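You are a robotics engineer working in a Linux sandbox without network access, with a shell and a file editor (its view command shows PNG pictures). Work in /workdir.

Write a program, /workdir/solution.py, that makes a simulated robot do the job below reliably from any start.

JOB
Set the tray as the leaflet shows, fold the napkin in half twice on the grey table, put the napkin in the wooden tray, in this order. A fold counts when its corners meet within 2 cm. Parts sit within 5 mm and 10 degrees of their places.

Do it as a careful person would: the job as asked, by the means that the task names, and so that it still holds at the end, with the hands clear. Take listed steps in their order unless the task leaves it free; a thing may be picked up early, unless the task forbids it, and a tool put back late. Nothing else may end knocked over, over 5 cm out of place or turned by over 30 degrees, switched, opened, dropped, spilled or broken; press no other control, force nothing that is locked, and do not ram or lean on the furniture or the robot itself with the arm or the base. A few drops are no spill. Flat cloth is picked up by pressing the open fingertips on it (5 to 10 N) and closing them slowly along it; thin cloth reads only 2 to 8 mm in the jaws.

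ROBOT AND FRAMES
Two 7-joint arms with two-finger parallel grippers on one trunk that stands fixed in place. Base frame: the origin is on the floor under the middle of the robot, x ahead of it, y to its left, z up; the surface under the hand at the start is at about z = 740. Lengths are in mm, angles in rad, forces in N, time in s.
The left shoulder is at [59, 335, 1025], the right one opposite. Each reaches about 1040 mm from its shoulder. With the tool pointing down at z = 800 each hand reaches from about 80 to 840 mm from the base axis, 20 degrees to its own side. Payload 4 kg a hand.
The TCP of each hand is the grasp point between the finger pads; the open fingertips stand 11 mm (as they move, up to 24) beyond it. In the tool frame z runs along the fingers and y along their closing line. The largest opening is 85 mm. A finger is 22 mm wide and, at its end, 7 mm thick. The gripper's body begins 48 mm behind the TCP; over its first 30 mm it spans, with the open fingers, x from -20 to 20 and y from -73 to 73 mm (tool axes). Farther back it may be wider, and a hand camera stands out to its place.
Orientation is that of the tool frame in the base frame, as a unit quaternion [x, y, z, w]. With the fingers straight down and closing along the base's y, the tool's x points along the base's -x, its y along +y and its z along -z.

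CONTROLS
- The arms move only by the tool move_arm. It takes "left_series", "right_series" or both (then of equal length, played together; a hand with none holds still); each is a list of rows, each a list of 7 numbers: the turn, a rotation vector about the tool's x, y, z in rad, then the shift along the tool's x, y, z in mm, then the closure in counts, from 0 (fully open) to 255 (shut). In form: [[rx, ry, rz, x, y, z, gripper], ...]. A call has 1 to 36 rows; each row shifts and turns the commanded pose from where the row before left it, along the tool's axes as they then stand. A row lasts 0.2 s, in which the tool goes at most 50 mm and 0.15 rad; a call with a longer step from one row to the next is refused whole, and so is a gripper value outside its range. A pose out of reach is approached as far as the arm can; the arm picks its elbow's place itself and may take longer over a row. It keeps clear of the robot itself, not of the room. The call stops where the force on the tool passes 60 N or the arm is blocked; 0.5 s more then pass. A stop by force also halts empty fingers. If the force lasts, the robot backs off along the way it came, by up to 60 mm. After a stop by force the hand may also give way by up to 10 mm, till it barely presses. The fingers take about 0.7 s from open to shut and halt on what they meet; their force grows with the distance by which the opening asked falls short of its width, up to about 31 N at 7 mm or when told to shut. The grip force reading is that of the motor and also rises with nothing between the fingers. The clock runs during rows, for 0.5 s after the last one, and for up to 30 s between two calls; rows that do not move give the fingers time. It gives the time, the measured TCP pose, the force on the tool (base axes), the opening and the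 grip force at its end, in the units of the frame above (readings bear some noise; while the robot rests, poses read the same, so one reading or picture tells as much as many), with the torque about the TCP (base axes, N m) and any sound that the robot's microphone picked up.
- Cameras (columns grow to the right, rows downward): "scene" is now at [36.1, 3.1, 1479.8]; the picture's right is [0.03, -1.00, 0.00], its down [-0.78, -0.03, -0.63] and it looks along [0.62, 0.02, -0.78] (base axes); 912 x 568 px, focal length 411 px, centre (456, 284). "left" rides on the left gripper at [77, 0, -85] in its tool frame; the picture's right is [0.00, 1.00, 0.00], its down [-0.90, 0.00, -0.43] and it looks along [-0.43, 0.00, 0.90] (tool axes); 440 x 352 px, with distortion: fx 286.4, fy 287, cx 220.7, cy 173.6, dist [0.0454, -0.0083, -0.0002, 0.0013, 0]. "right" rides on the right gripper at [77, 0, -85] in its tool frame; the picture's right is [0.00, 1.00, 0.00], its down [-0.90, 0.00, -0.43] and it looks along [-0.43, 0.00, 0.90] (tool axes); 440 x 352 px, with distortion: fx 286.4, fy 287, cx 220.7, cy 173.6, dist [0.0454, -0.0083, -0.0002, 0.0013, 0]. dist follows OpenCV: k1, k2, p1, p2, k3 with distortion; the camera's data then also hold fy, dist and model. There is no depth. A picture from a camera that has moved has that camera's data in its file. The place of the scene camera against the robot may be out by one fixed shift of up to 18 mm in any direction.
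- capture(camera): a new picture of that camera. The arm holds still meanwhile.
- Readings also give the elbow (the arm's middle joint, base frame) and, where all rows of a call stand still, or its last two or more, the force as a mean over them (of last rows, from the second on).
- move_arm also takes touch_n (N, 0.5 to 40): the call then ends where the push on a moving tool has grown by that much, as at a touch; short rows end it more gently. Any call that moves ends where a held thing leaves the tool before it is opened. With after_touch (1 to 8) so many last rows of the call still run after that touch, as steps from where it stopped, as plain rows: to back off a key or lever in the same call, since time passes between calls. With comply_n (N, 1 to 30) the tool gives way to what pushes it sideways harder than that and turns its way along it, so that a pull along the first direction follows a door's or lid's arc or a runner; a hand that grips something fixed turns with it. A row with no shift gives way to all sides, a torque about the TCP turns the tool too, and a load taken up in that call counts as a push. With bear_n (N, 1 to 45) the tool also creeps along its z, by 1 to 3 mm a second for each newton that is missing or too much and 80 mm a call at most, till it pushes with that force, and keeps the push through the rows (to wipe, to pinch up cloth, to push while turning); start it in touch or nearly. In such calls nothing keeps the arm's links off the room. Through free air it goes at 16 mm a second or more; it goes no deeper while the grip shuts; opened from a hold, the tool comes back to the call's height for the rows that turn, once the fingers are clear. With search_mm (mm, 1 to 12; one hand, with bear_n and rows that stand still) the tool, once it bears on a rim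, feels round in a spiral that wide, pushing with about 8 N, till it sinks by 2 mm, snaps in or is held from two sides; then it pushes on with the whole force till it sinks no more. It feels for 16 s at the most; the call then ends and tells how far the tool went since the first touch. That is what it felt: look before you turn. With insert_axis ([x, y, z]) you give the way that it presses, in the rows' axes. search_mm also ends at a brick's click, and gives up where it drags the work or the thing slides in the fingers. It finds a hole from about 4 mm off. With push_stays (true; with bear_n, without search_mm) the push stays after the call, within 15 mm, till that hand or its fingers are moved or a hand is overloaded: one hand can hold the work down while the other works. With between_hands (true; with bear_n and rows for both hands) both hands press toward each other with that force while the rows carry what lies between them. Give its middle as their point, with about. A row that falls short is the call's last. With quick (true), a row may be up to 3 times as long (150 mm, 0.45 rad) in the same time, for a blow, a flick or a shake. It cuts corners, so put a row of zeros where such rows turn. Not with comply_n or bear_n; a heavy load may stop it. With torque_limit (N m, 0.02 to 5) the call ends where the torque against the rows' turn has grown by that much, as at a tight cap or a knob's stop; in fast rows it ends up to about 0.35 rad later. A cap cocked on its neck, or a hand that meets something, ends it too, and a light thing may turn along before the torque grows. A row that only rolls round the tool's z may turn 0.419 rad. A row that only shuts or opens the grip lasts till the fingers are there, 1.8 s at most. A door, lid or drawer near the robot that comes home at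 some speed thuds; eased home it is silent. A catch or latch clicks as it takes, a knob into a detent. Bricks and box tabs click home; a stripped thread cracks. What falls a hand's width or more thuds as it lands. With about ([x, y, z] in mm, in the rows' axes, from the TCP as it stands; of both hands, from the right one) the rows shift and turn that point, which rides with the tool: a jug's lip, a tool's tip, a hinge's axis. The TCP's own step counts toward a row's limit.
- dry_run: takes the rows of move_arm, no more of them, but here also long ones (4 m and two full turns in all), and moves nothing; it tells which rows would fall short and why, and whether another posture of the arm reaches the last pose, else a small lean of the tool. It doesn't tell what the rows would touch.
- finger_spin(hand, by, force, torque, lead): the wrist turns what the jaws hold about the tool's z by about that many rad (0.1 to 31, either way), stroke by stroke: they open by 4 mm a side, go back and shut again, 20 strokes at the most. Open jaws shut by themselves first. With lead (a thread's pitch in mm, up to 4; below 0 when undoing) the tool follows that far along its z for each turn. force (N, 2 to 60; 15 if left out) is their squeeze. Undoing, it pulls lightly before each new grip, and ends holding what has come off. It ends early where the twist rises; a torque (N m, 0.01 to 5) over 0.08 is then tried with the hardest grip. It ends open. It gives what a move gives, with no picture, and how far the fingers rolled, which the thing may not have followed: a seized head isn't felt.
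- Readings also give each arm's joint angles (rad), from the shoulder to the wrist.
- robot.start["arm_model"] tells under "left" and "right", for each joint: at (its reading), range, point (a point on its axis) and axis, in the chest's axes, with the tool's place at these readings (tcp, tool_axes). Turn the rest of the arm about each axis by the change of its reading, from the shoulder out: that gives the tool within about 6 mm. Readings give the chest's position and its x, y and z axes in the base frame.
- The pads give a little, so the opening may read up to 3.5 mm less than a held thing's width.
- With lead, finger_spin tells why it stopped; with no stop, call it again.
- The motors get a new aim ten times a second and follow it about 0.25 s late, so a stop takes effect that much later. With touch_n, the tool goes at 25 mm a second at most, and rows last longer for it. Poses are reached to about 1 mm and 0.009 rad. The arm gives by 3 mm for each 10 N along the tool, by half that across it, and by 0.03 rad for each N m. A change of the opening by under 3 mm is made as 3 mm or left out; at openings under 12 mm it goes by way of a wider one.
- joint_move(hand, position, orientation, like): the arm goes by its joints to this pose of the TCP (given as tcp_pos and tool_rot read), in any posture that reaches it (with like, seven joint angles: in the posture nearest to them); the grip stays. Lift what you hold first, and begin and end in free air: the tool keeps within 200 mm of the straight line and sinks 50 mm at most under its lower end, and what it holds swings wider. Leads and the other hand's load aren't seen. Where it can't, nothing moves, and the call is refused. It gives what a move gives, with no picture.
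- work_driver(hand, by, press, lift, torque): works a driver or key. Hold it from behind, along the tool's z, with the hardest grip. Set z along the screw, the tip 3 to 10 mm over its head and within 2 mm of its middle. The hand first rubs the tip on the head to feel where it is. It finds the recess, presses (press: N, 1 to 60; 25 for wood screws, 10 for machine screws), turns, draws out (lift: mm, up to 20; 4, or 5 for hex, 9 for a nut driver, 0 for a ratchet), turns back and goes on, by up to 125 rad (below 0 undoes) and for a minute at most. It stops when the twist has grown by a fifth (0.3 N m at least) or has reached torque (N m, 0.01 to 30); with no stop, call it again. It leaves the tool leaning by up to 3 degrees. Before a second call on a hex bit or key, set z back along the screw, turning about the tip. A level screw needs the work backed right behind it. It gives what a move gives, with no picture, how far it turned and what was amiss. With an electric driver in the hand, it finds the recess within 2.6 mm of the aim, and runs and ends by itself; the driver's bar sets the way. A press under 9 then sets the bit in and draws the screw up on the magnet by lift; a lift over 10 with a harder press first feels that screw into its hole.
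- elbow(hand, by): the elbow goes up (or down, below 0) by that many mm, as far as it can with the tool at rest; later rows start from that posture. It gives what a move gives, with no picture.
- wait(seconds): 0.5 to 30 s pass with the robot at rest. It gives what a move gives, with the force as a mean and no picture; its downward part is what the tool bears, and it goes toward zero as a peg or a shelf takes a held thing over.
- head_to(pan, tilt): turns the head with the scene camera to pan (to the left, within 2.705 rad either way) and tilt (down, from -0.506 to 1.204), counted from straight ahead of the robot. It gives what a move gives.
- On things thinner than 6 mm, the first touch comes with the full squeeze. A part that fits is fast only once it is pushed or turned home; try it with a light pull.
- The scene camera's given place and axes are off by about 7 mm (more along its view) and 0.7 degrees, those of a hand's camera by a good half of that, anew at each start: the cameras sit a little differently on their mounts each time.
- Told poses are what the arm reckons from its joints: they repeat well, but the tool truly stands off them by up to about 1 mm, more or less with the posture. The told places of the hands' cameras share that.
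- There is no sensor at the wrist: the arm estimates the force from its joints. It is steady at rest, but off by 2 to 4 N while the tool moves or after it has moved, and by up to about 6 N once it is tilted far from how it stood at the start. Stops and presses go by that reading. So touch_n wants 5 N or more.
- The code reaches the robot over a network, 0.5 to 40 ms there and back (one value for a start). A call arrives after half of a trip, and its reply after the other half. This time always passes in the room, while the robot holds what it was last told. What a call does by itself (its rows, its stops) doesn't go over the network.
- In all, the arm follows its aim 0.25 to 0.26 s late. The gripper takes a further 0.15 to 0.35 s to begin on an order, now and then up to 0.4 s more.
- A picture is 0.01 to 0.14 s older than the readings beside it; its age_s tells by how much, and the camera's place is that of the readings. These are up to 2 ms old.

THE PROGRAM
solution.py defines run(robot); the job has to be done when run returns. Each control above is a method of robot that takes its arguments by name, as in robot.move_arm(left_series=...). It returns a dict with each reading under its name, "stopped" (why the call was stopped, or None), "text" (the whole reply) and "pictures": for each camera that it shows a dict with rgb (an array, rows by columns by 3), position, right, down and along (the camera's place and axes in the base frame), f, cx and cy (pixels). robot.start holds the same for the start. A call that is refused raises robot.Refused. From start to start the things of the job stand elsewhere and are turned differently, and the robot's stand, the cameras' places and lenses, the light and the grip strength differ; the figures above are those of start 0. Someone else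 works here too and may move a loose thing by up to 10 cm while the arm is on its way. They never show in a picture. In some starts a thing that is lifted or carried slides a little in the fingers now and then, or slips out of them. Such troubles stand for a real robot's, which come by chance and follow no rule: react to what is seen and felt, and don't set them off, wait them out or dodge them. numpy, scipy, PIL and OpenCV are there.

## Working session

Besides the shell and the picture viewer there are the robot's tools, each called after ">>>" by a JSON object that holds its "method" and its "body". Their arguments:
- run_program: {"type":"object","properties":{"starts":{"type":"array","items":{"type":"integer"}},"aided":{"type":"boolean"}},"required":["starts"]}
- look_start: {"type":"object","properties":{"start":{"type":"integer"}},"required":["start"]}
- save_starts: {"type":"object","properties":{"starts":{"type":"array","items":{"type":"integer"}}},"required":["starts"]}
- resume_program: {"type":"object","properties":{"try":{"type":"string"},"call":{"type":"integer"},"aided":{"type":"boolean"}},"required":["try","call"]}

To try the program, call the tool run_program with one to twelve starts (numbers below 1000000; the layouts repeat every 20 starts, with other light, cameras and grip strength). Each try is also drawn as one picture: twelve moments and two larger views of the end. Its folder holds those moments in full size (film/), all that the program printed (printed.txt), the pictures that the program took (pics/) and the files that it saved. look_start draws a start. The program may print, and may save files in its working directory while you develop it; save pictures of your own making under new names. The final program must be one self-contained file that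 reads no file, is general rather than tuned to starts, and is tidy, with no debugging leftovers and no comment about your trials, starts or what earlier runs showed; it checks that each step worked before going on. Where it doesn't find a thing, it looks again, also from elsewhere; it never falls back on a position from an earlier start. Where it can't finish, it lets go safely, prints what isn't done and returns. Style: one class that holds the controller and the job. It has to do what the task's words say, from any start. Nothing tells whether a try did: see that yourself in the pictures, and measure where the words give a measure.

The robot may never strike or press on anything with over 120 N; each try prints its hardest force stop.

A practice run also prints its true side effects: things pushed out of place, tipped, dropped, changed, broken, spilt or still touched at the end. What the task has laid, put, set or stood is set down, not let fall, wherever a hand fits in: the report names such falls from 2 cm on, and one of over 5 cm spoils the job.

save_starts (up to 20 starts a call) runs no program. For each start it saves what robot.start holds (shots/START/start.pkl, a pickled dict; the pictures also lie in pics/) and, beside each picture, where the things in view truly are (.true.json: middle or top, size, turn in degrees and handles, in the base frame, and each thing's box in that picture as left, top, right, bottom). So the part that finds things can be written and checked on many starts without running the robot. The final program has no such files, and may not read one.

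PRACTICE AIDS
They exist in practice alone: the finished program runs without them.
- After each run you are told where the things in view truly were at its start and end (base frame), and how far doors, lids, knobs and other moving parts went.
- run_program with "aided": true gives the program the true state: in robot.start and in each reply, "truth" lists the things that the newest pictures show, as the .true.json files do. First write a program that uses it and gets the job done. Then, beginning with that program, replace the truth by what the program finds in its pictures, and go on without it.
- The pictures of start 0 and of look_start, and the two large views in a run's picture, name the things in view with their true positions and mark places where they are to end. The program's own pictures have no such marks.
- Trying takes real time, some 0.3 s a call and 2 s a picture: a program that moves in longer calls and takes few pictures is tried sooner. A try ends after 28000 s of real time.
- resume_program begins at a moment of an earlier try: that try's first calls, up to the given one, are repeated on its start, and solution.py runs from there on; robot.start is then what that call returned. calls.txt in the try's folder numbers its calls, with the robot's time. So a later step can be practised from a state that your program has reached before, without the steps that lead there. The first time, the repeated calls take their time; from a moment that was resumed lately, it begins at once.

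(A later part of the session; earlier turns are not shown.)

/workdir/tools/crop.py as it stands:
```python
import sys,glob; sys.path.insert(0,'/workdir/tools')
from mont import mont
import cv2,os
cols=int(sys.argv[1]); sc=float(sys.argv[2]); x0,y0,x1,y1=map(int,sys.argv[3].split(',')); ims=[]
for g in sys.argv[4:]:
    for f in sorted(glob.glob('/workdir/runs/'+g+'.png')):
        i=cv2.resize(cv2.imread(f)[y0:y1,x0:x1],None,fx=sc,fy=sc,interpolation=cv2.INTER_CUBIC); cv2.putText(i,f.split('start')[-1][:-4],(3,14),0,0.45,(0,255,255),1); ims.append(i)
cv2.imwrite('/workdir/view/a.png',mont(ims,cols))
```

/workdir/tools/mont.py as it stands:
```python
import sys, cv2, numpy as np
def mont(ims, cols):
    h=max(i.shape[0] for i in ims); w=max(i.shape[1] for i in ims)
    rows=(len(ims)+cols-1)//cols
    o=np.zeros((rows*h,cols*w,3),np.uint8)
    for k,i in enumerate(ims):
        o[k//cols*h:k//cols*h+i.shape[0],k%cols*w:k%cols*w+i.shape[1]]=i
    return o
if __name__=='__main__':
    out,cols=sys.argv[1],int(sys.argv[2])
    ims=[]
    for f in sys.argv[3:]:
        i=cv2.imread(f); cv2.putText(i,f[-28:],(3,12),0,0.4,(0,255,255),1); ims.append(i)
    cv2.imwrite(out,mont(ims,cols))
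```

>>> {"method": "run_program", "body": {"starts": [0,1,3,4,6,7,8,11,12,13,14,17], "aided": true}}

```text
start 0: the program ran to its end; ended at 168 s after 61 calls; force stops 0; side effects: none; picture: runs/016_start0/film.png
truly, at the start (base frame, mm): breakfast tray middle [717.0, -252.0, 751.0], turned 100.0 degrees; egg cup middle [463.0, -140.0, 758.0], turned 90.0 degrees; boiled egg middle [499.0, 12.0, 772.0], turned 90.0 degrees; egg cup middle [531.0, -153.0, 758.0], turned 90.0 degrees; boiled egg middle [499.0, -62.0, 772.0], turned 90.0 degrees; egg spoon middle [493.0, -227.0, 748.0], turned -84.0 degrees; egg spoon middle [472.0, -289.0, 748.0], turned 102.0 degrees; salt pot middle [469.0, -373.0, 768.0], turned -24.0 degrees; pepper pot middle [415.0, -359.0, 768.0], turned 13.0 degrees; mustard pot middle [536.0, -370.0, 757.0], turned -4.0 degrees; mustard lid middle [480.0, 159.0, 754.0], turned 70.0 degrees; napkin middle [710.0, 268.0, 740.0], its own corners [[528.0, 395.0, 741.0], [582.0, 97.0, 741.0], [882.0, 146.0, 741.0], [827.0, 444.0, 741.0]], 100% lying open; grey table top [747.0, 34.0, 740.0], turned 90.0 degrees; wooden tray top [731.0, -330.0, 748.0], turned 100.0 degrees; pulp holder middle [499.0, -25.0, 749.0], turned 90.0 degrees
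truly, at the end (base frame, mm): breakfast tray middle [717.0, -252.0, 751.0], turned 100.0 degrees; napkin middle [722.0, -324.0, 755.0], its own corners [[789.0, -247.0, 749.0], [778.0, -225.0, 757.0], [816.0, -286.0, 749.0], [761.0, -259.0, 750.0]], 29% lying open; wooden tray top [731.0, -330.0, 748.0], turned 100.0 degrees; breakfast leaflet middle [976.0, -166.0, 873.0], turned -90.0 degrees; orange t-shirt middle [669.0, -749.0, 742.0], its own corners (two of the hem, then the upper outer ends) [[437.0, -916.0, 742.0], [437.0, -583.0, 742.0], [783.0, -497.0, 743.0], [783.0, -1002.0, 743.0]], the middle of its top edge [871.0, -749.0, 742.0], 100% lying open

start 1: the program ran to its end; ended at 75 s after 24 calls; force stops 0; side effects: bt napkin is still touched; picture: runs/016_start1/film.png
truly, at the start (base frame, mm): breakfast tray middle [617.0, -150.0, 751.0], turned -84.0 degrees; egg cup middle [313.0, -157.0, 758.0], turned -179.0 degrees; boiled egg middle [379.0, 13.0, 772.0], turned 82.0 degrees; egg cup middle [415.0, -150.0, 758.0], turned -52.0 degrees; boiled egg middle [375.0, 215.0, 768.0], turned -179.0 degrees; egg spoon middle [311.0, -405.0, 748.0], turned 0.0 degrees; egg spoon middle [369.0, -254.0, 748.0], turned 91.0 degrees; salt pot middle [442.0, -372.0, 768.0], turned -102.0 degrees; pepper pot middle [362.0, -354.0, 768.0], turned 79.0 degrees; mustard pot middle [426.0, -319.0, 757.0], turned 95.0 degrees; mustard lid middle [357.0, 143.0, 754.0], turned -23.0 degrees; napkin middle [594.0, 258.0, 740.0], its own corners [[428.0, 405.0, 741.0], [447.0, 103.0, 741.0], [750.0, 117.0, 741.0], [731.0, 419.0, 741.0]], 100% lying open; grey table top [647.0, 34.0, 740.0], turned 90.0 degrees; wooden tray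 top [608.0, -70.0, 748.0], turned -84.0 degrees; pulp holder middle [374.0, -24.0, 749.0], turned 82.0 degrees; breakfast leaflet middle [876.0, -166.0, 873.0], turned -90.0 degrees
truly, at the end (base frame, mm): napkin middle [602.0, 249.0, 749.0], its own corners [[435.0, 375.0, 741.0], [474.0, 96.0, 741.0], [770.0, 163.0, 741.0], [739.0, 377.0, 741.0]], 86% lying open

start 3: the program ran to its end; ended at 163 s after 63 calls; force stops 0; side effects: none; picture: runs/016_start3/film.png
truly, at the start (base frame, mm): breakfast tray middle [603.0, -129.0, 751.0], turned -91.0 degrees; egg cup middle [537.0, -404.0, 758.0], turned 169.0 degrees; boiled egg middle [355.0, 156.0, 768.0], turned 179.0 degrees; egg cup middle [406.0, -152.0, 758.0], turned 102.0 degrees; boiled egg middle [369.0, -68.0, 772.0], turned 92.0 degrees; egg spoon middle [354.0, -217.0, 748.0], turned 82.0 degrees; egg spoon middle [395.0, -264.0, 748.0], turned -88.0 degrees; salt pot middle [369.0, -375.0, 768.0], turned -112.0 degrees; pepper pot middle [370.0, -316.0, 768.0], turned -131.0 degrees; mustard pot middle [435.0, -346.0, 757.0], turned -53.0 degrees; mustard lid middle [302.0, 87.0, 754.0], turned -159.0 degrees; napkin middle [601.0, 273.0, 740.0], its own corners [[424.0, 407.0, 741.0], [466.0, 108.0, 741.0], [768.0, 144.0, 741.0], [726.0, 444.0, 741.0]], 100% lying open; grey table top [647.0, 34.0, 740.0], turned 90.0 degrees; wooden tray top [604.0, -49.0, 748.0], turned -91.0 degrees; pulp holder middle [368.0, -31.0, 749.0], turned 92.0 degrees; breakfast leaflet middle [853.0, -160.0, 873.0], turned -87.0 degrees
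truly, at the end (base frame, mm): breakfast tray middle [603.0, -129.0, 751.0], turned -91.0 degrees; boiled egg middle [605.0, -186.0, 780.0], turned 128.0 degrees; napkin middle [626.0, -10.0, 763.0], its own corners [[658.0, 87.0, 757.0], [620.0, 41.0, 748.0], [611.0, 53.0, 754.0], [671.0, 38.0, 763.0]], 23% lying open; grey table top [647.0, 34.0, 740.0], turned 90.0 degrees; wooden tray top [604.0, -49.0, 748.0], turned -91.0 degrees; breakfast leaflet middle [853.0, -160.0, 873.0], turned -87.0 degrees

start 4: the program ran to its end; ended at 130 s after 50 calls; force stops 0; side effects: bt napkin is still touched; picture: runs/016_start4/film.png
truly, at the start (base frame, mm): breakfast tray middle [572.0, -165.0, 751.0], turned -84.0 degrees; egg cup middle [310.0, -127.0, 758.0], turned 23.0 degrees; boiled egg middle [369.0, 46.0, 772.0], turned 89.0 degrees; egg cup middle [399.0, -145.0, 758.0], turned 91.0 degrees; boiled egg middle [289.0, 62.0, 768.0], turned -154.0 degrees; egg spoon middle [369.0, -223.0, 748.0], turned -90.0 degrees; egg spoon middle [355.0, -280.0, 748.0], turned -89.0 degrees; salt pot middle [351.0, -337.0, 768.0], turned 45.0 degrees; pepper pot middle [273.0, -414.0, 768.0], turned 68.0 degrees; mustard pot middle [371.0, -397.0, 757.0], turned 17.0 degrees; mustard lid middle [305.0, 192.0, 754.0], turned 4.0 degrees; napkin middle [570.0, 256.0, 740.0], its own corners [[405.0, 405.0, 741.0], [421.0, 103.0, 741.0], [725.0, 113.0, 741.0], [709.0, 415.0, 741.0]], 100% lying open; grey table top [597.0, 34.0, 740.0], turned 90.0 degrees; wooden tray top [564.0, -86.0, 748.0], turned -84.0 degrees; pulp holder middle [368.0, 9.0, 749.0], turned 89.0 degrees; breakfast leaflet middle [828.0, -180.0, 873.0], turned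 -91.0 degrees
truly, at the end (base frame, mm): breakfast tray middle [572.0, -165.0, 751.0], turned -84.0 degrees; napkin middle [539.0, 178.0, 750.0], its own corners [[576.0, 273.0, 741.0], [572.0, 206.0, 741.0], [623.0, 214.0, 763.0], [603.0, 263.0, 741.0]], 30% lying open; grey table top [597.0, 34.0, 740.0], turned 90.0 degrees; pulp holder middle [368.0, 9.0, 749.0], turned 89.0 degrees

start 6: the program ran to its end; ended at 99 s after 39 calls; force stops 0; side effects: bt napkin is still touched; picture: runs/016_start6/film.png
truly, at the start (base frame, mm): breakfast tray middle [580.0, -93.0, 751.0], turned 93.0 degrees; egg cup middle [398.0, -15.0, 758.0], turned 114.0 degrees; boiled egg middle [313.0, 108.0, 772.0], turned 85.0 degrees; egg cup middle [374.0, -98.0, 758.0], turned 99.0 degrees; boiled egg middle [306.0, 34.0, 772.0], turned 85.0 degrees; egg spoon middle [320.0, -165.0, 748.0], turned -84.0 degrees; egg spoon middle [323.0, -381.0, 748.0], turned 171.0 degrees; salt pot middle [334.0, -277.0, 768.0], turned -170.0 degrees; pepper pot middle [419.0, -211.0, 768.0], turned -90.0 degrees; mustard pot middle [393.0, -312.0, 757.0], turned 60.0 degrees; mustard lid middle [308.0, 180.0, 754.0], turned -77.0 degrees; napkin middle [512.0, 347.0, 740.0], its own corners [[354.0, 503.0, 741.0], [357.0, 200.0, 741.0], [661.0, 197.0, 741.0], [658.0, 500.0, 741.0]], 100% lying open; grey table top [597.0, 84.0, 740.0], turned 90.0 degrees; wooden tray top [584.0, -173.0, 748.0], turned 93.0 degrees; breakfast leaflet middle [827.0, -98.0, 873.0], turned -92.0 degrees; pulp holder middle [310.0, 71.0, 749.0], turned 85.0 degrees
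truly, at the end (base frame, mm): breakfast tray middle [580.0, -93.0, 751.0], turned 93.0 degrees; egg cup middle [398.0, -15.0, 758.0], turned 114.0 degrees; boiled egg middle [313.0, 108.0, 772.0], turned 85.0 degrees; egg cup middle [374.0, -98.0, 758.0], turned 99.0 degrees; boiled egg middle [306.0, 34.0, 772.0], turned 85.0 degrees; egg spoon middle [320.0, -165.0, 748.0], turned -84.0 degrees; egg spoon middle [323.0, -381.0, 748.0], turned 171.0 degrees; salt pot middle [334.0, -277.0, 768.0], turned -170.0 degrees; pepper pot middle [419.0, -211.0, 768.0], turned -90.0 degrees; mustard pot middle [393.0, -312.0, 757.0], turned 60.0 degrees; mustard lid middle [573.0, 41.0, 772.0], turned -140.0 degrees; napkin middle [427.0, 272.0, 746.0], its own corners [[473.0, 336.0, 741.0], [457.0, 350.0, 741.0], [512.0, 357.0, 741.0], [491.0, 350.0, 742.0]], 28% lying open; grey table top [597.0, 84.0, 740.0], turned 90.0 degrees; wooden tray top [584.0, -173.0, 748.0], turned 93.0 degrees; pulp holder middle [310.0, 71.0, 749.0], turned 85.0 degrees

start 7: the program ran to its end; ended at 162 s after 62 calls; force stops 0; side effects: none; picture: runs/016_start7/film.png
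truly, at the start (base frame, mm): breakfast tray middle [738.0, -137.0, 751.0], turned -88.0 degrees; egg cup middle [564.0, -81.0, 758.0], turned 61.0 degrees; boiled egg middle [480.0, 39.0, 772.0], turned 93.0 degrees; egg cup middle [471.0, -121.0, 758.0], turned 69.0 degrees; boiled egg middle [484.0, -35.0, 772.0], turned 93.0 degrees; egg spoon middle [493.0, -193.0, 748.0], turned -94.0 degrees; egg spoon middle [516.0, -247.0, 748.0], turned -89.0 degrees; salt pot middle [565.0, -369.0, 768.0], turned -133.0 degrees; pepper pot middle [497.0, -316.0, 768.0], turned 82.0 degrees; mustard pot middle [500.0, -376.0, 757.0], turned -2.0 degrees; mustard lid middle [459.0, 127.0, 754.0], turned -15.0 degrees; napkin middle [716.0, 256.0, 740.0], its own corners [[586.0, 436.0, 741.0], [538.0, 137.0, 741.0], [838.0, 84.0, 741.0], [885.0, 382.0, 741.0]], 100% lying open; grey table top [747.0, 34.0, 740.0], turned 90.0 degrees; wooden tray top [736.0, -57.0, 748.0], turned -88.0 degrees; pulp holder middle [482.0, 2.0, 749.0], turned 93.0 degrees
truly, at the end (base frame, mm): breakfast tray middle [738.0, -137.0, 751.0], turned -88.0 degrees; egg cup middle [564.0, -81.0, 758.0], turned 61.0 degrees; napkin middle [729.0, -18.0, 757.0], its own corners [[797.0, 84.0, 742.0], [754.0, -41.0, 748.0], [830.0, -41.0, 750.0], [800.0, 37.0, 749.0]], 30% lying open; grey table top [747.0, 34.0, 740.0], turned 90.0 degrees; wooden tray top [736.0, -57.0, 748.0], turned -88.0 degrees; breakfast leaflet middle [974.0, -165.0, 873.0], turned -91.0 degrees

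start 8: the program ran to its end; ended at 167 s after 61 calls; force stops 0; side effects: none; picture: runs/016_start8/film.png
truly, at the start (base frame, mm): breakfast tray middle [635.0, -83.0, 751.0], turned -87.0 degrees; egg cup middle [359.0, -103.0, 758.0], turned 90.0 degrees; boiled egg middle [372.0, 47.0, 772.0], turned 110.0 degrees; egg cup middle [437.0, -108.0, 758.0], turned 85.0 degrees; boiled egg middle [397.0, -23.0, 772.0], turned 110.0 degrees; egg spoon middle [410.0, -165.0, 748.0], turned -93.0 degrees; egg spoon middle [346.0, -247.0, 748.0], turned 22.0 degrees; salt pot middle [433.0, -264.0, 768.0], turned 97.0 degrees; pepper pot middle [520.0, -342.0, 768.0], turned -120.0 degrees; mustard pot middle [360.0, -338.0, 757.0], turned -166.0 degrees; mustard lid middle [342.0, 256.0, 754.0], turned -36.0 degrees; napkin middle [562.0, 340.0, 740.0], its own corners [[389.0, 479.0, 741.0], [422.0, 179.0, 741.0], [725.0, 207.0, 741.0], [691.0, 507.0, 741.0]], 100% lying open; grey table top [647.0, 84.0, 740.0], turned 90.0 degrees; wooden tray top [630.0, -3.0, 748.0], turned -87.0 degrees; pulp holder middle [385.0, 12.0, 749.0], turned 110.0 degrees; breakfast leaflet middle [876.0, -116.0, 873.0], turned -90.0 degrees
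truly, at the end (base frame, mm): breakfast tray middle [635.0, -83.0, 751.0], turned -87.0 degrees; napkin middle [619.0, 17.0, 754.0], its own corners [[682.0, 92.0, 749.0], [691.0, 85.0, 749.0], [694.0, 80.0, 749.0], [689.0, 97.0, 749.0]], 26% lying open; grey table top [647.0, 84.0, 740.0], turned 90.0 degrees; wooden tray top [630.0, -3.0, 748.0], turned -87.0 degrees; pulp holder middle [385.0, 12.0, 749.0], turned 110.0 degrees; breakfast leaflet middle [876.0, -116.0, 873.0], turned -90.0 degrees

start 11: the program ran to its end; ended at 133 s after 50 calls; force stops 0; side effects: bt napkin is still touched; picture: runs/016_start11/film.png
truly, at the start (base frame, mm): breakfast tray middle [612.0, -140.0, 751.0], turned -97.0 degrees; egg cup middle [347.0, -126.0, 758.0], turned 89.0 degrees; boiled egg middle [404.0, 36.0, 772.0], turned 81.0 degrees; egg cup middle [426.0, -120.0, 758.0], turned 74.0 degrees; boiled egg middle [392.0, -37.0, 772.0], turned 81.0 degrees; egg spoon middle [368.0, -216.0, 748.0], turned -96.0 degrees; egg spoon middle [399.0, -262.0, 748.0], turned -92.0 degrees; salt pot middle [415.0, -378.0, 768.0], turned -39.0 degrees; pepper pot middle [329.0, -402.0, 768.0], turned 175.0 degrees; mustard pot middle [341.0, -324.0, 757.0], turned -32.0 degrees; mustard lid middle [350.0, 147.0, 754.0], turned -135.0 degrees; napkin middle [577.0, 242.0, 740.0], its own corners [[417.0, 396.0, 741.0], [424.0, 94.0, 741.0], [727.0, 94.0, 741.0], [721.0, 397.0, 741.0]], 100% lying open; grey table top [647.0, 34.0, 740.0], turned 90.0 degrees; wooden tray top [621.0, -60.0, 748.0], turned -97.0 degrees; pulp holder middle [398.0, 0.0, 749.0], turned 81.0 degrees; breakfast leaflet middle [870.0, -178.0, 873.0], turned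 -90.0 degrees
truly, at the end (base frame, mm): breakfast tray middle [612.0, -140.0, 751.0], turned -97.0 degrees; napkin middle [544.0, 193.0, 744.0], its own corners [[604.0, 265.0, 741.0], [616.0, 250.0, 741.0], [617.0, 273.0, 741.0], [599.0, 280.0, 741.0]], 26% lying open; grey table top [647.0, 34.0, 740.0], turned 90.0 degrees; pulp holder middle [398.0, 0.0, 749.0], turned 81.0 degrees

start 12: the program ran to its end; ended at 171 s after 63 calls; force stops 0; side effects: none; picture: runs/016_start12/film.png
truly, at the start (base frame, mm): breakfast tray middle [616.0, -148.0, 751.0], turned -91.0 degrees; egg cup middle [341.0, -107.0, 758.0], turned 84.0 degrees; boiled egg middle [366.0, 189.0, 768.0], turned 38.0 degrees; egg cup middle [444.0, -159.0, 758.0], turned 91.0 degrees; boiled egg middle [440.0, -83.0, 772.0], turned 96.0 degrees; egg spoon middle [404.0, -214.0, 748.0], turned -88.0 degrees; egg spoon middle [410.0, -295.0, 748.0], turned -116.0 degrees; salt pot middle [348.0, -380.0, 768.0], turned -77.0 degrees; pepper pot middle [404.0, -379.0, 768.0], turned -15.0 degrees; mustard pot middle [536.0, -391.0, 757.0], turned 106.0 degrees; mustard lid middle [374.0, 94.0, 754.0], turned 9.0 degrees; napkin middle [592.0, 283.0, 740.0], its own corners [[413.0, 415.0, 741.0], [460.0, 116.0, 741.0], [761.0, 157.0, 741.0], [714.0, 456.0, 741.0]], 100% lying open; grey table top [647.0, 34.0, 740.0], turned 90.0 degrees; wooden tray top [618.0, -68.0, 748.0], turned -91.0 degrees; pulp holder middle [436.0, -46.0, 749.0], turned 96.0 degrees; breakfast leaflet middle [883.0, -157.0, 873.0], turned -90.0 degrees
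truly, at the end (base frame, mm): breakfast tray middle [616.0, -148.0, 751.0], turned -91.0 degrees; boiled egg middle [622.0, -204.0, 780.0], turned -21.0 degrees; egg cup middle [444.0, -159.0, 758.0], turned 91.0 degrees; napkin middle [613.0, -68.0, 759.0], its own corners [[663.0, 11.0, 749.0], [676.0, -52.0, 754.0], [678.0, -26.0, 749.0], [688.0, 10.0, 749.0]], 27% lying open; grey table top [647.0, 34.0, 740.0], turned 90.0 degrees; wooden tray top [618.0, -68.0, 748.0], turned -91.0 degrees; pulp holder middle [436.0, -46.0, 749.0], turned 96.0 degrees; breakfast leaflet middle [883.0, -157.0, 873.0], turned -90.0 degrees

start 13: the program ran to its end; ended at 163 s after 61 calls; force stops 0; side effects: none; picture: runs/016_start13/film.png
truly, at the start (base frame, mm): breakfast tray middle [659.0, -137.0, 751.0], turned -92.0 degrees; egg cup middle [403.0, -153.0, 758.0], turned 93.0 degrees; boiled egg middle [409.0, 40.0, 772.0], turned 85.0 degrees; egg cup middle [490.0, -140.0, 758.0], turned 89.0 degrees; boiled egg middle [403.0, -33.0, 772.0], turned 85.0 degrees; egg spoon middle [460.0, -214.0, 748.0], turned -100.0 degrees; egg spoon middle [458.0, -293.0, 748.0], turned -97.0 degrees; salt pot middle [453.0, -369.0, 768.0], turned -73.0 degrees; pepper pot middle [386.0, -405.0, 768.0], turned -19.0 degrees; mustard pot middle [603.0, -385.0, 757.0], turned -42.0 degrees; mustard lid middle [401.0, 203.0, 754.0], turned -108.0 degrees; napkin middle [605.0, 246.0, 740.0], its own corners [[455.0, 410.0, 741.0], [442.0, 108.0, 741.0], [745.0, 89.0, 741.0], [758.0, 391.0, 741.0]], 100% lying open; grey table top [697.0, 34.0, 740.0], turned 90.0 degrees; wooden tray top [661.0, -57.0, 748.0], turned -92.0 degrees; pulp holder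 middle [406.0, 3.0, 749.0], turned 85.0 degrees
truly, at the end (base frame, mm): breakfast tray middle [659.0, -137.0, 751.0], turned -92.0 degrees; egg cup middle [490.0, -140.0, 758.0], turned 89.0 degrees; napkin middle [681.0, -70.0, 757.0], its own corners [[726.0, 16.0, 749.0], [692.0, -65.0, 748.0], [696.0, -88.0, 749.0], [722.0, 36.0, 749.0]], 28% lying open; grey table top [697.0, 34.0, 740.0], turned 90.0 degrees; wooden tray top [661.0, -57.0, 748.0], turned -92.0 degrees; breakfast leaflet middle [920.0, -189.0, 873.0], turned -92.0 degrees

start 14: the program ran to its end; ended at 172 s after 61 calls; force stops 0; side effects: none; picture: runs/016_start14/film.png
truly, at the start (base frame, mm): breakfast tray middle [710.0, -151.0, 751.0], turned -94.0 degrees; egg cup middle [421.0, -44.0, 758.0], turned 157.0 degrees; boiled egg middle [521.0, 31.0, 772.0], turned 84.0 degrees; egg cup middle [506.0, -146.0, 758.0], turned 106.0 degrees; boiled egg middle [513.0, -42.0, 772.0], turned 84.0 degrees; egg spoon middle [471.0, -210.0, 748.0], turned -97.0 degrees; egg spoon middle [495.0, -265.0, 748.0], turned -88.0 degrees; salt pot middle [434.0, -386.0, 768.0], turned 130.0 degrees; pepper pot middle [460.0, -316.0, 768.0], turned 122.0 degrees; mustard pot middle [519.0, -330.0, 757.0], turned 90.0 degrees; mustard lid middle [477.0, 215.0, 754.0], turned -40.0 degrees; napkin middle [686.0, 256.0, 740.0], its own corners [[531.0, 415.0, 741.0], [528.0, 112.0, 741.0], [832.0, 104.0, 741.0], [835.0, 406.0, 741.0]], 100% lying open; grey table top [747.0, 34.0, 740.0], turned 90.0 degrees; wooden tray top [716.0, -71.0, 748.0], turned -94.0 degrees; pulp holder middle [517.0, -5.0, 749.0], turned 84.0 degrees
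truly, at the end (base frame, mm): breakfast tray middle [710.0, -151.0, 751.0], turned -94.0 degrees; napkin middle [697.0, -67.0, 755.0], its own corners [[752.0, 17.0, 749.0], [773.0, -13.0, 749.0], [783.0, -22.0, 749.0], [775.0, -4.0, 749.0]], 25% lying open; grey table top [747.0, 34.0, 740.0], turned 90.0 degrees; wooden tray top [716.0, -71.0, 748.0], turned -94.0 degrees; pulp holder middle [517.0, -5.0, 749.0], turned 84.0 degrees; breakfast leaflet middle [975.0, -146.0, 873.0], turned -89.0 degrees

start 17: the program ran to its end; ended at 164 s after 61 calls; force stops 0; side effects: none; picture: runs/016_start17/film.png
truly, at the start (base frame, mm): breakfast tray middle [722.0, -145.0, 751.0], turned -88.0 degrees; egg cup middle [541.0, -78.0, 758.0], turned 63.0 degrees; boiled egg middle [456.0, 61.0, 772.0], turned 94.0 degrees; egg cup middle [485.0, -376.0, 758.0], turned -67.0 degrees; boiled egg middle [460.0, -91.0, 768.0], turned -125.0 degrees; egg spoon middle [511.0, -180.0, 748.0], turned -95.0 degrees; egg spoon middle [528.0, -271.0, 748.0], turned -102.0 degrees; salt pot middle [555.0, -339.0, 768.0], turned 70.0 degrees; pepper pot middle [441.0, -313.0, 768.0], turned 86.0 degrees; mustard pot middle [671.0, -387.0, 757.0], turned 81.0 degrees; mustard lid middle [459.0, 150.0, 754.0], turned -66.0 degrees; napkin middle [691.0, 238.0, 740.0], its own corners [[545.0, 406.0, 741.0], [525.0, 104.0, 741.0], [828.0, 78.0, 741.0], [848.0, 379.0, 741.0]], 100% lying open; grey table top [747.0, 34.0, 740.0], turned 90.0 degrees; wooden tray top [719.0, -65.0, 748.0], turned -88.0 degrees; pulp holder middle [458.0, 24.0, 749.0], turned 94.0 degrees
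truly, at the end (base frame, mm): breakfast tray middle [722.0, -145.0, 751.0], turned -88.0 degrees; egg cup middle [541.0, -78.0, 758.0], turned 63.0 degrees; egg spoon middle [511.0, -180.0, 748.0], turned -95.0 degrees; napkin middle [716.0, -36.0, 758.0], its own corners [[759.0, 45.0, 776.0], [761.0, -24.0, 749.0], [824.0, -13.0, 752.0], [778.0, 38.0, 762.0]], 28% lying open; grey table top [747.0, 34.0, 740.0], turned 90.0 degrees; wooden tray top [719.0, -65.0, 748.0], turned -88.0 degrees; breakfast leaflet middle [968.0, -152.0, 873.0], turned -89.0 degrees
```

```bash
cd /workdir; python3 tools/st.py 16
```

```text
(42,16,24)(60,8,24,6,True) s13 f1 -12,-9 -10,-2 |f2 4.1/4.1 36,13 9,35 5,25 M38 z35 |  35,12 -1,37 5,26 |c 3.2/3.2 4,-23 30,101 34,81 M126 z43 !t [ -2.   0. -15.] [] !ht [ -2.  -0. -15.] []
(42,16,24)(60,8,24,6,True) s4 f1 -14,-10 -13,4 |f2 4.0/6.5 52,8 39,52 5,67 M78 z31 !t [ -1.   1. -11.] [] !ht [ -0.  -1. -15.] [] !stopped in row 9 (right hand): the held thing left the tool; the comm
(42,9,24)(32,8,24,5,True) s12 f1 -6,4 -5,4 |f2 4.8/4.8 3,22 -4,25 -6,19 M25 z16 |  2,19 -18,25 -10,15 |c 2.9/4.8 2,26 12,62 -13,63 M64 z44
(42,9,24)(32,8,24,5,True) s3 f1 -16,-33 -22,-2 |f2 1.6/2.0 19,56 1,60 -29,85 M89 z37 |  17,56 -2,60 -30,84 |c 1.6/0.0 -9,12 51,-3 38,46 M62 z62 !ht [ -3.   3. -10.] []
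(50,16,24)(45,16,24,6,True) s1 !stopped in row 4 (right hand): the held thing left the tool; the comm
(50,16,24)(45,16,24,6,True) s11 f1 -11,6 -7,5 |f2 6.5/3.5 3,22 -13,30 -12,16 M32 z18 !t [ -2.   1. -12.] [] !ht [ -1.  -1. -11.] [] !stopped in row 10 (left hand): the held thing left the tool; the comm
(50,5,24)(45,4,24,6,True) s17 f1 -10,5 -7,4 |f2 1.9/2.4 87,-2 43,51 22,66 M94 z28 |  88,-2 36,53 18,66 |c 2.9/0.0 63,11 17,62 -2,69 M90 z39
(50,5,24)(45,4,24,6,True) s7 f1 -9,6 -5,4 |f2 4.8/8.7 94,22 47,86 46,88 M99 z27 |  85,19 37,84 48,88 |c 2.3/0.0 76,0 46,78 43,125 M132 z43
(50,9,24)(45,8,24,6,True) s0 f1 -20,-29 -22,1 |f2 5.2/2.9 36,-25 9,-19 6,-22 M44 z17 |  36,-24 7,-22 8,-22 |c 4.8/3.6 38,-61 -17,-34 11,-22 M72 z36
(50,9,24)(45,8,24,6,True) s8 f1 -9,3 -6,4 |f2 2.5/2.9 3,-2 -8,6 -16,7 M21 z26 |  5,-2 -24,3 -18,7 |c 4.0/3.2 3,-5 -2,12 -9,7 M17 z41 !ht [ 5. -9. -3.] []
(60,9,24)(45,16,24,6,False) s14 f1 -10,6 -7,5 |f2 4.3/4.0 10,-3 -8,9 -15,19 M33 z33 |  9,-2 -20,14 -14,20 |c 4.3/9.9 10,-9 2,9 -21,30 M49 z44 !ht [ -1.   1. -11.] [] !ht [ -0.   1. -13.] []
(60,9,24)(45,16,24,6,False) s6 f1 -20,-27 -19,-7 !stopped in row 23 (left hand): the arm was blocked (upper arm on some
```

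```bash
cd /workdir; python3 tools/crop.py 8 0.62 70,20,390,320 '016_start'{0,3,12,11,7,17,8,14}/f1end '016_start'{0,3,12,11,7,17,8,14}/f2shut '016_start'{0,3,12,11,7,17,8,14}/f2end '016_start'{0,3,12,11,7,17,8,14}/cshut; grep -h "f2 shut\|f2 up" runs/016_start{12,11,7,8}/log.txt runs/013_start{0,27}/log.txt | cut -c1-150
```

```text
f2 shut [0.2, 0.2] t 102.5 EY347 l [575, 230, 767] Fz9.4 w4.8 ey345 r [608, 125, 767] Fz8.6 w4.8 ey-7
f2 up t 106.6 EY350 l [663, 263, 915] Fz-0.4 w4.3 ey350 r [693, 141, 911] Fz-0.2 w4.1 ey-42
f2 shut [0.2, 0.2] t 89.5 EY363 l [577, 244, 768] Fz16.0 w6.5 ey359 r [579, 136, 767] Fz16.5 w3.5 ey24
f2 up t 93.9 EY355 l [667, 254, 904] Fz1.1 w2.5 ey355 r [669, 127, 905] Fz2.8 w3.5 ey-39
f2 shut [0.2, 0.2] t 97.1 EY311 l [592, 248, 768] Fz4.3 w4.8 ey309 r [595, 135, 767] Fz4.4 w8.7 ey12
f2 up t 101.4 EY311 l [685, 259, 911] Fz-0.7 w2.1 ey311 r [688, 132, 912] Fz0.7 w7.6 ey-46
f2 shut [0.2, 0.2] t 96.8 EY328 l [540, 289, 767] Fz8.2 w2.5 ey328 r [573, 184, 767] Fz8.8 w2.9 ey7
f2 up t 101.0 EY326 l [626, 320, 911] Fz-1.9 w2.5 ey326 r [658, 206, 906] Fz-0.6 w2.9 ey-25
f2 shut [0.2, 0.2] t 95.3 EY326 l [630, 228, 768] Fz9.1 w7.2 ey325 r [635, 109, 766] Fz9.2 w7.5 ey-22
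f2 up t 99.5 EY321 l [722, 237, 910] Fz-0.2 w3.2 ey321 r [723, 107, 906] Fz1.4 w4.4 ey-63
f2 shut [0.2, 0.2] t 92.8 EY311 l [596, 249, 767] Fz9.1 w6.0 ey308 r [598, 130, 767] Fz8.9 w8.0 ey7
f2 up t 96.9 EY311 l [689, 257, 908] Fz-2.4 w3.2 ey311 r [690, 124, 908] Fz0.0 w2.8 ey-55
```

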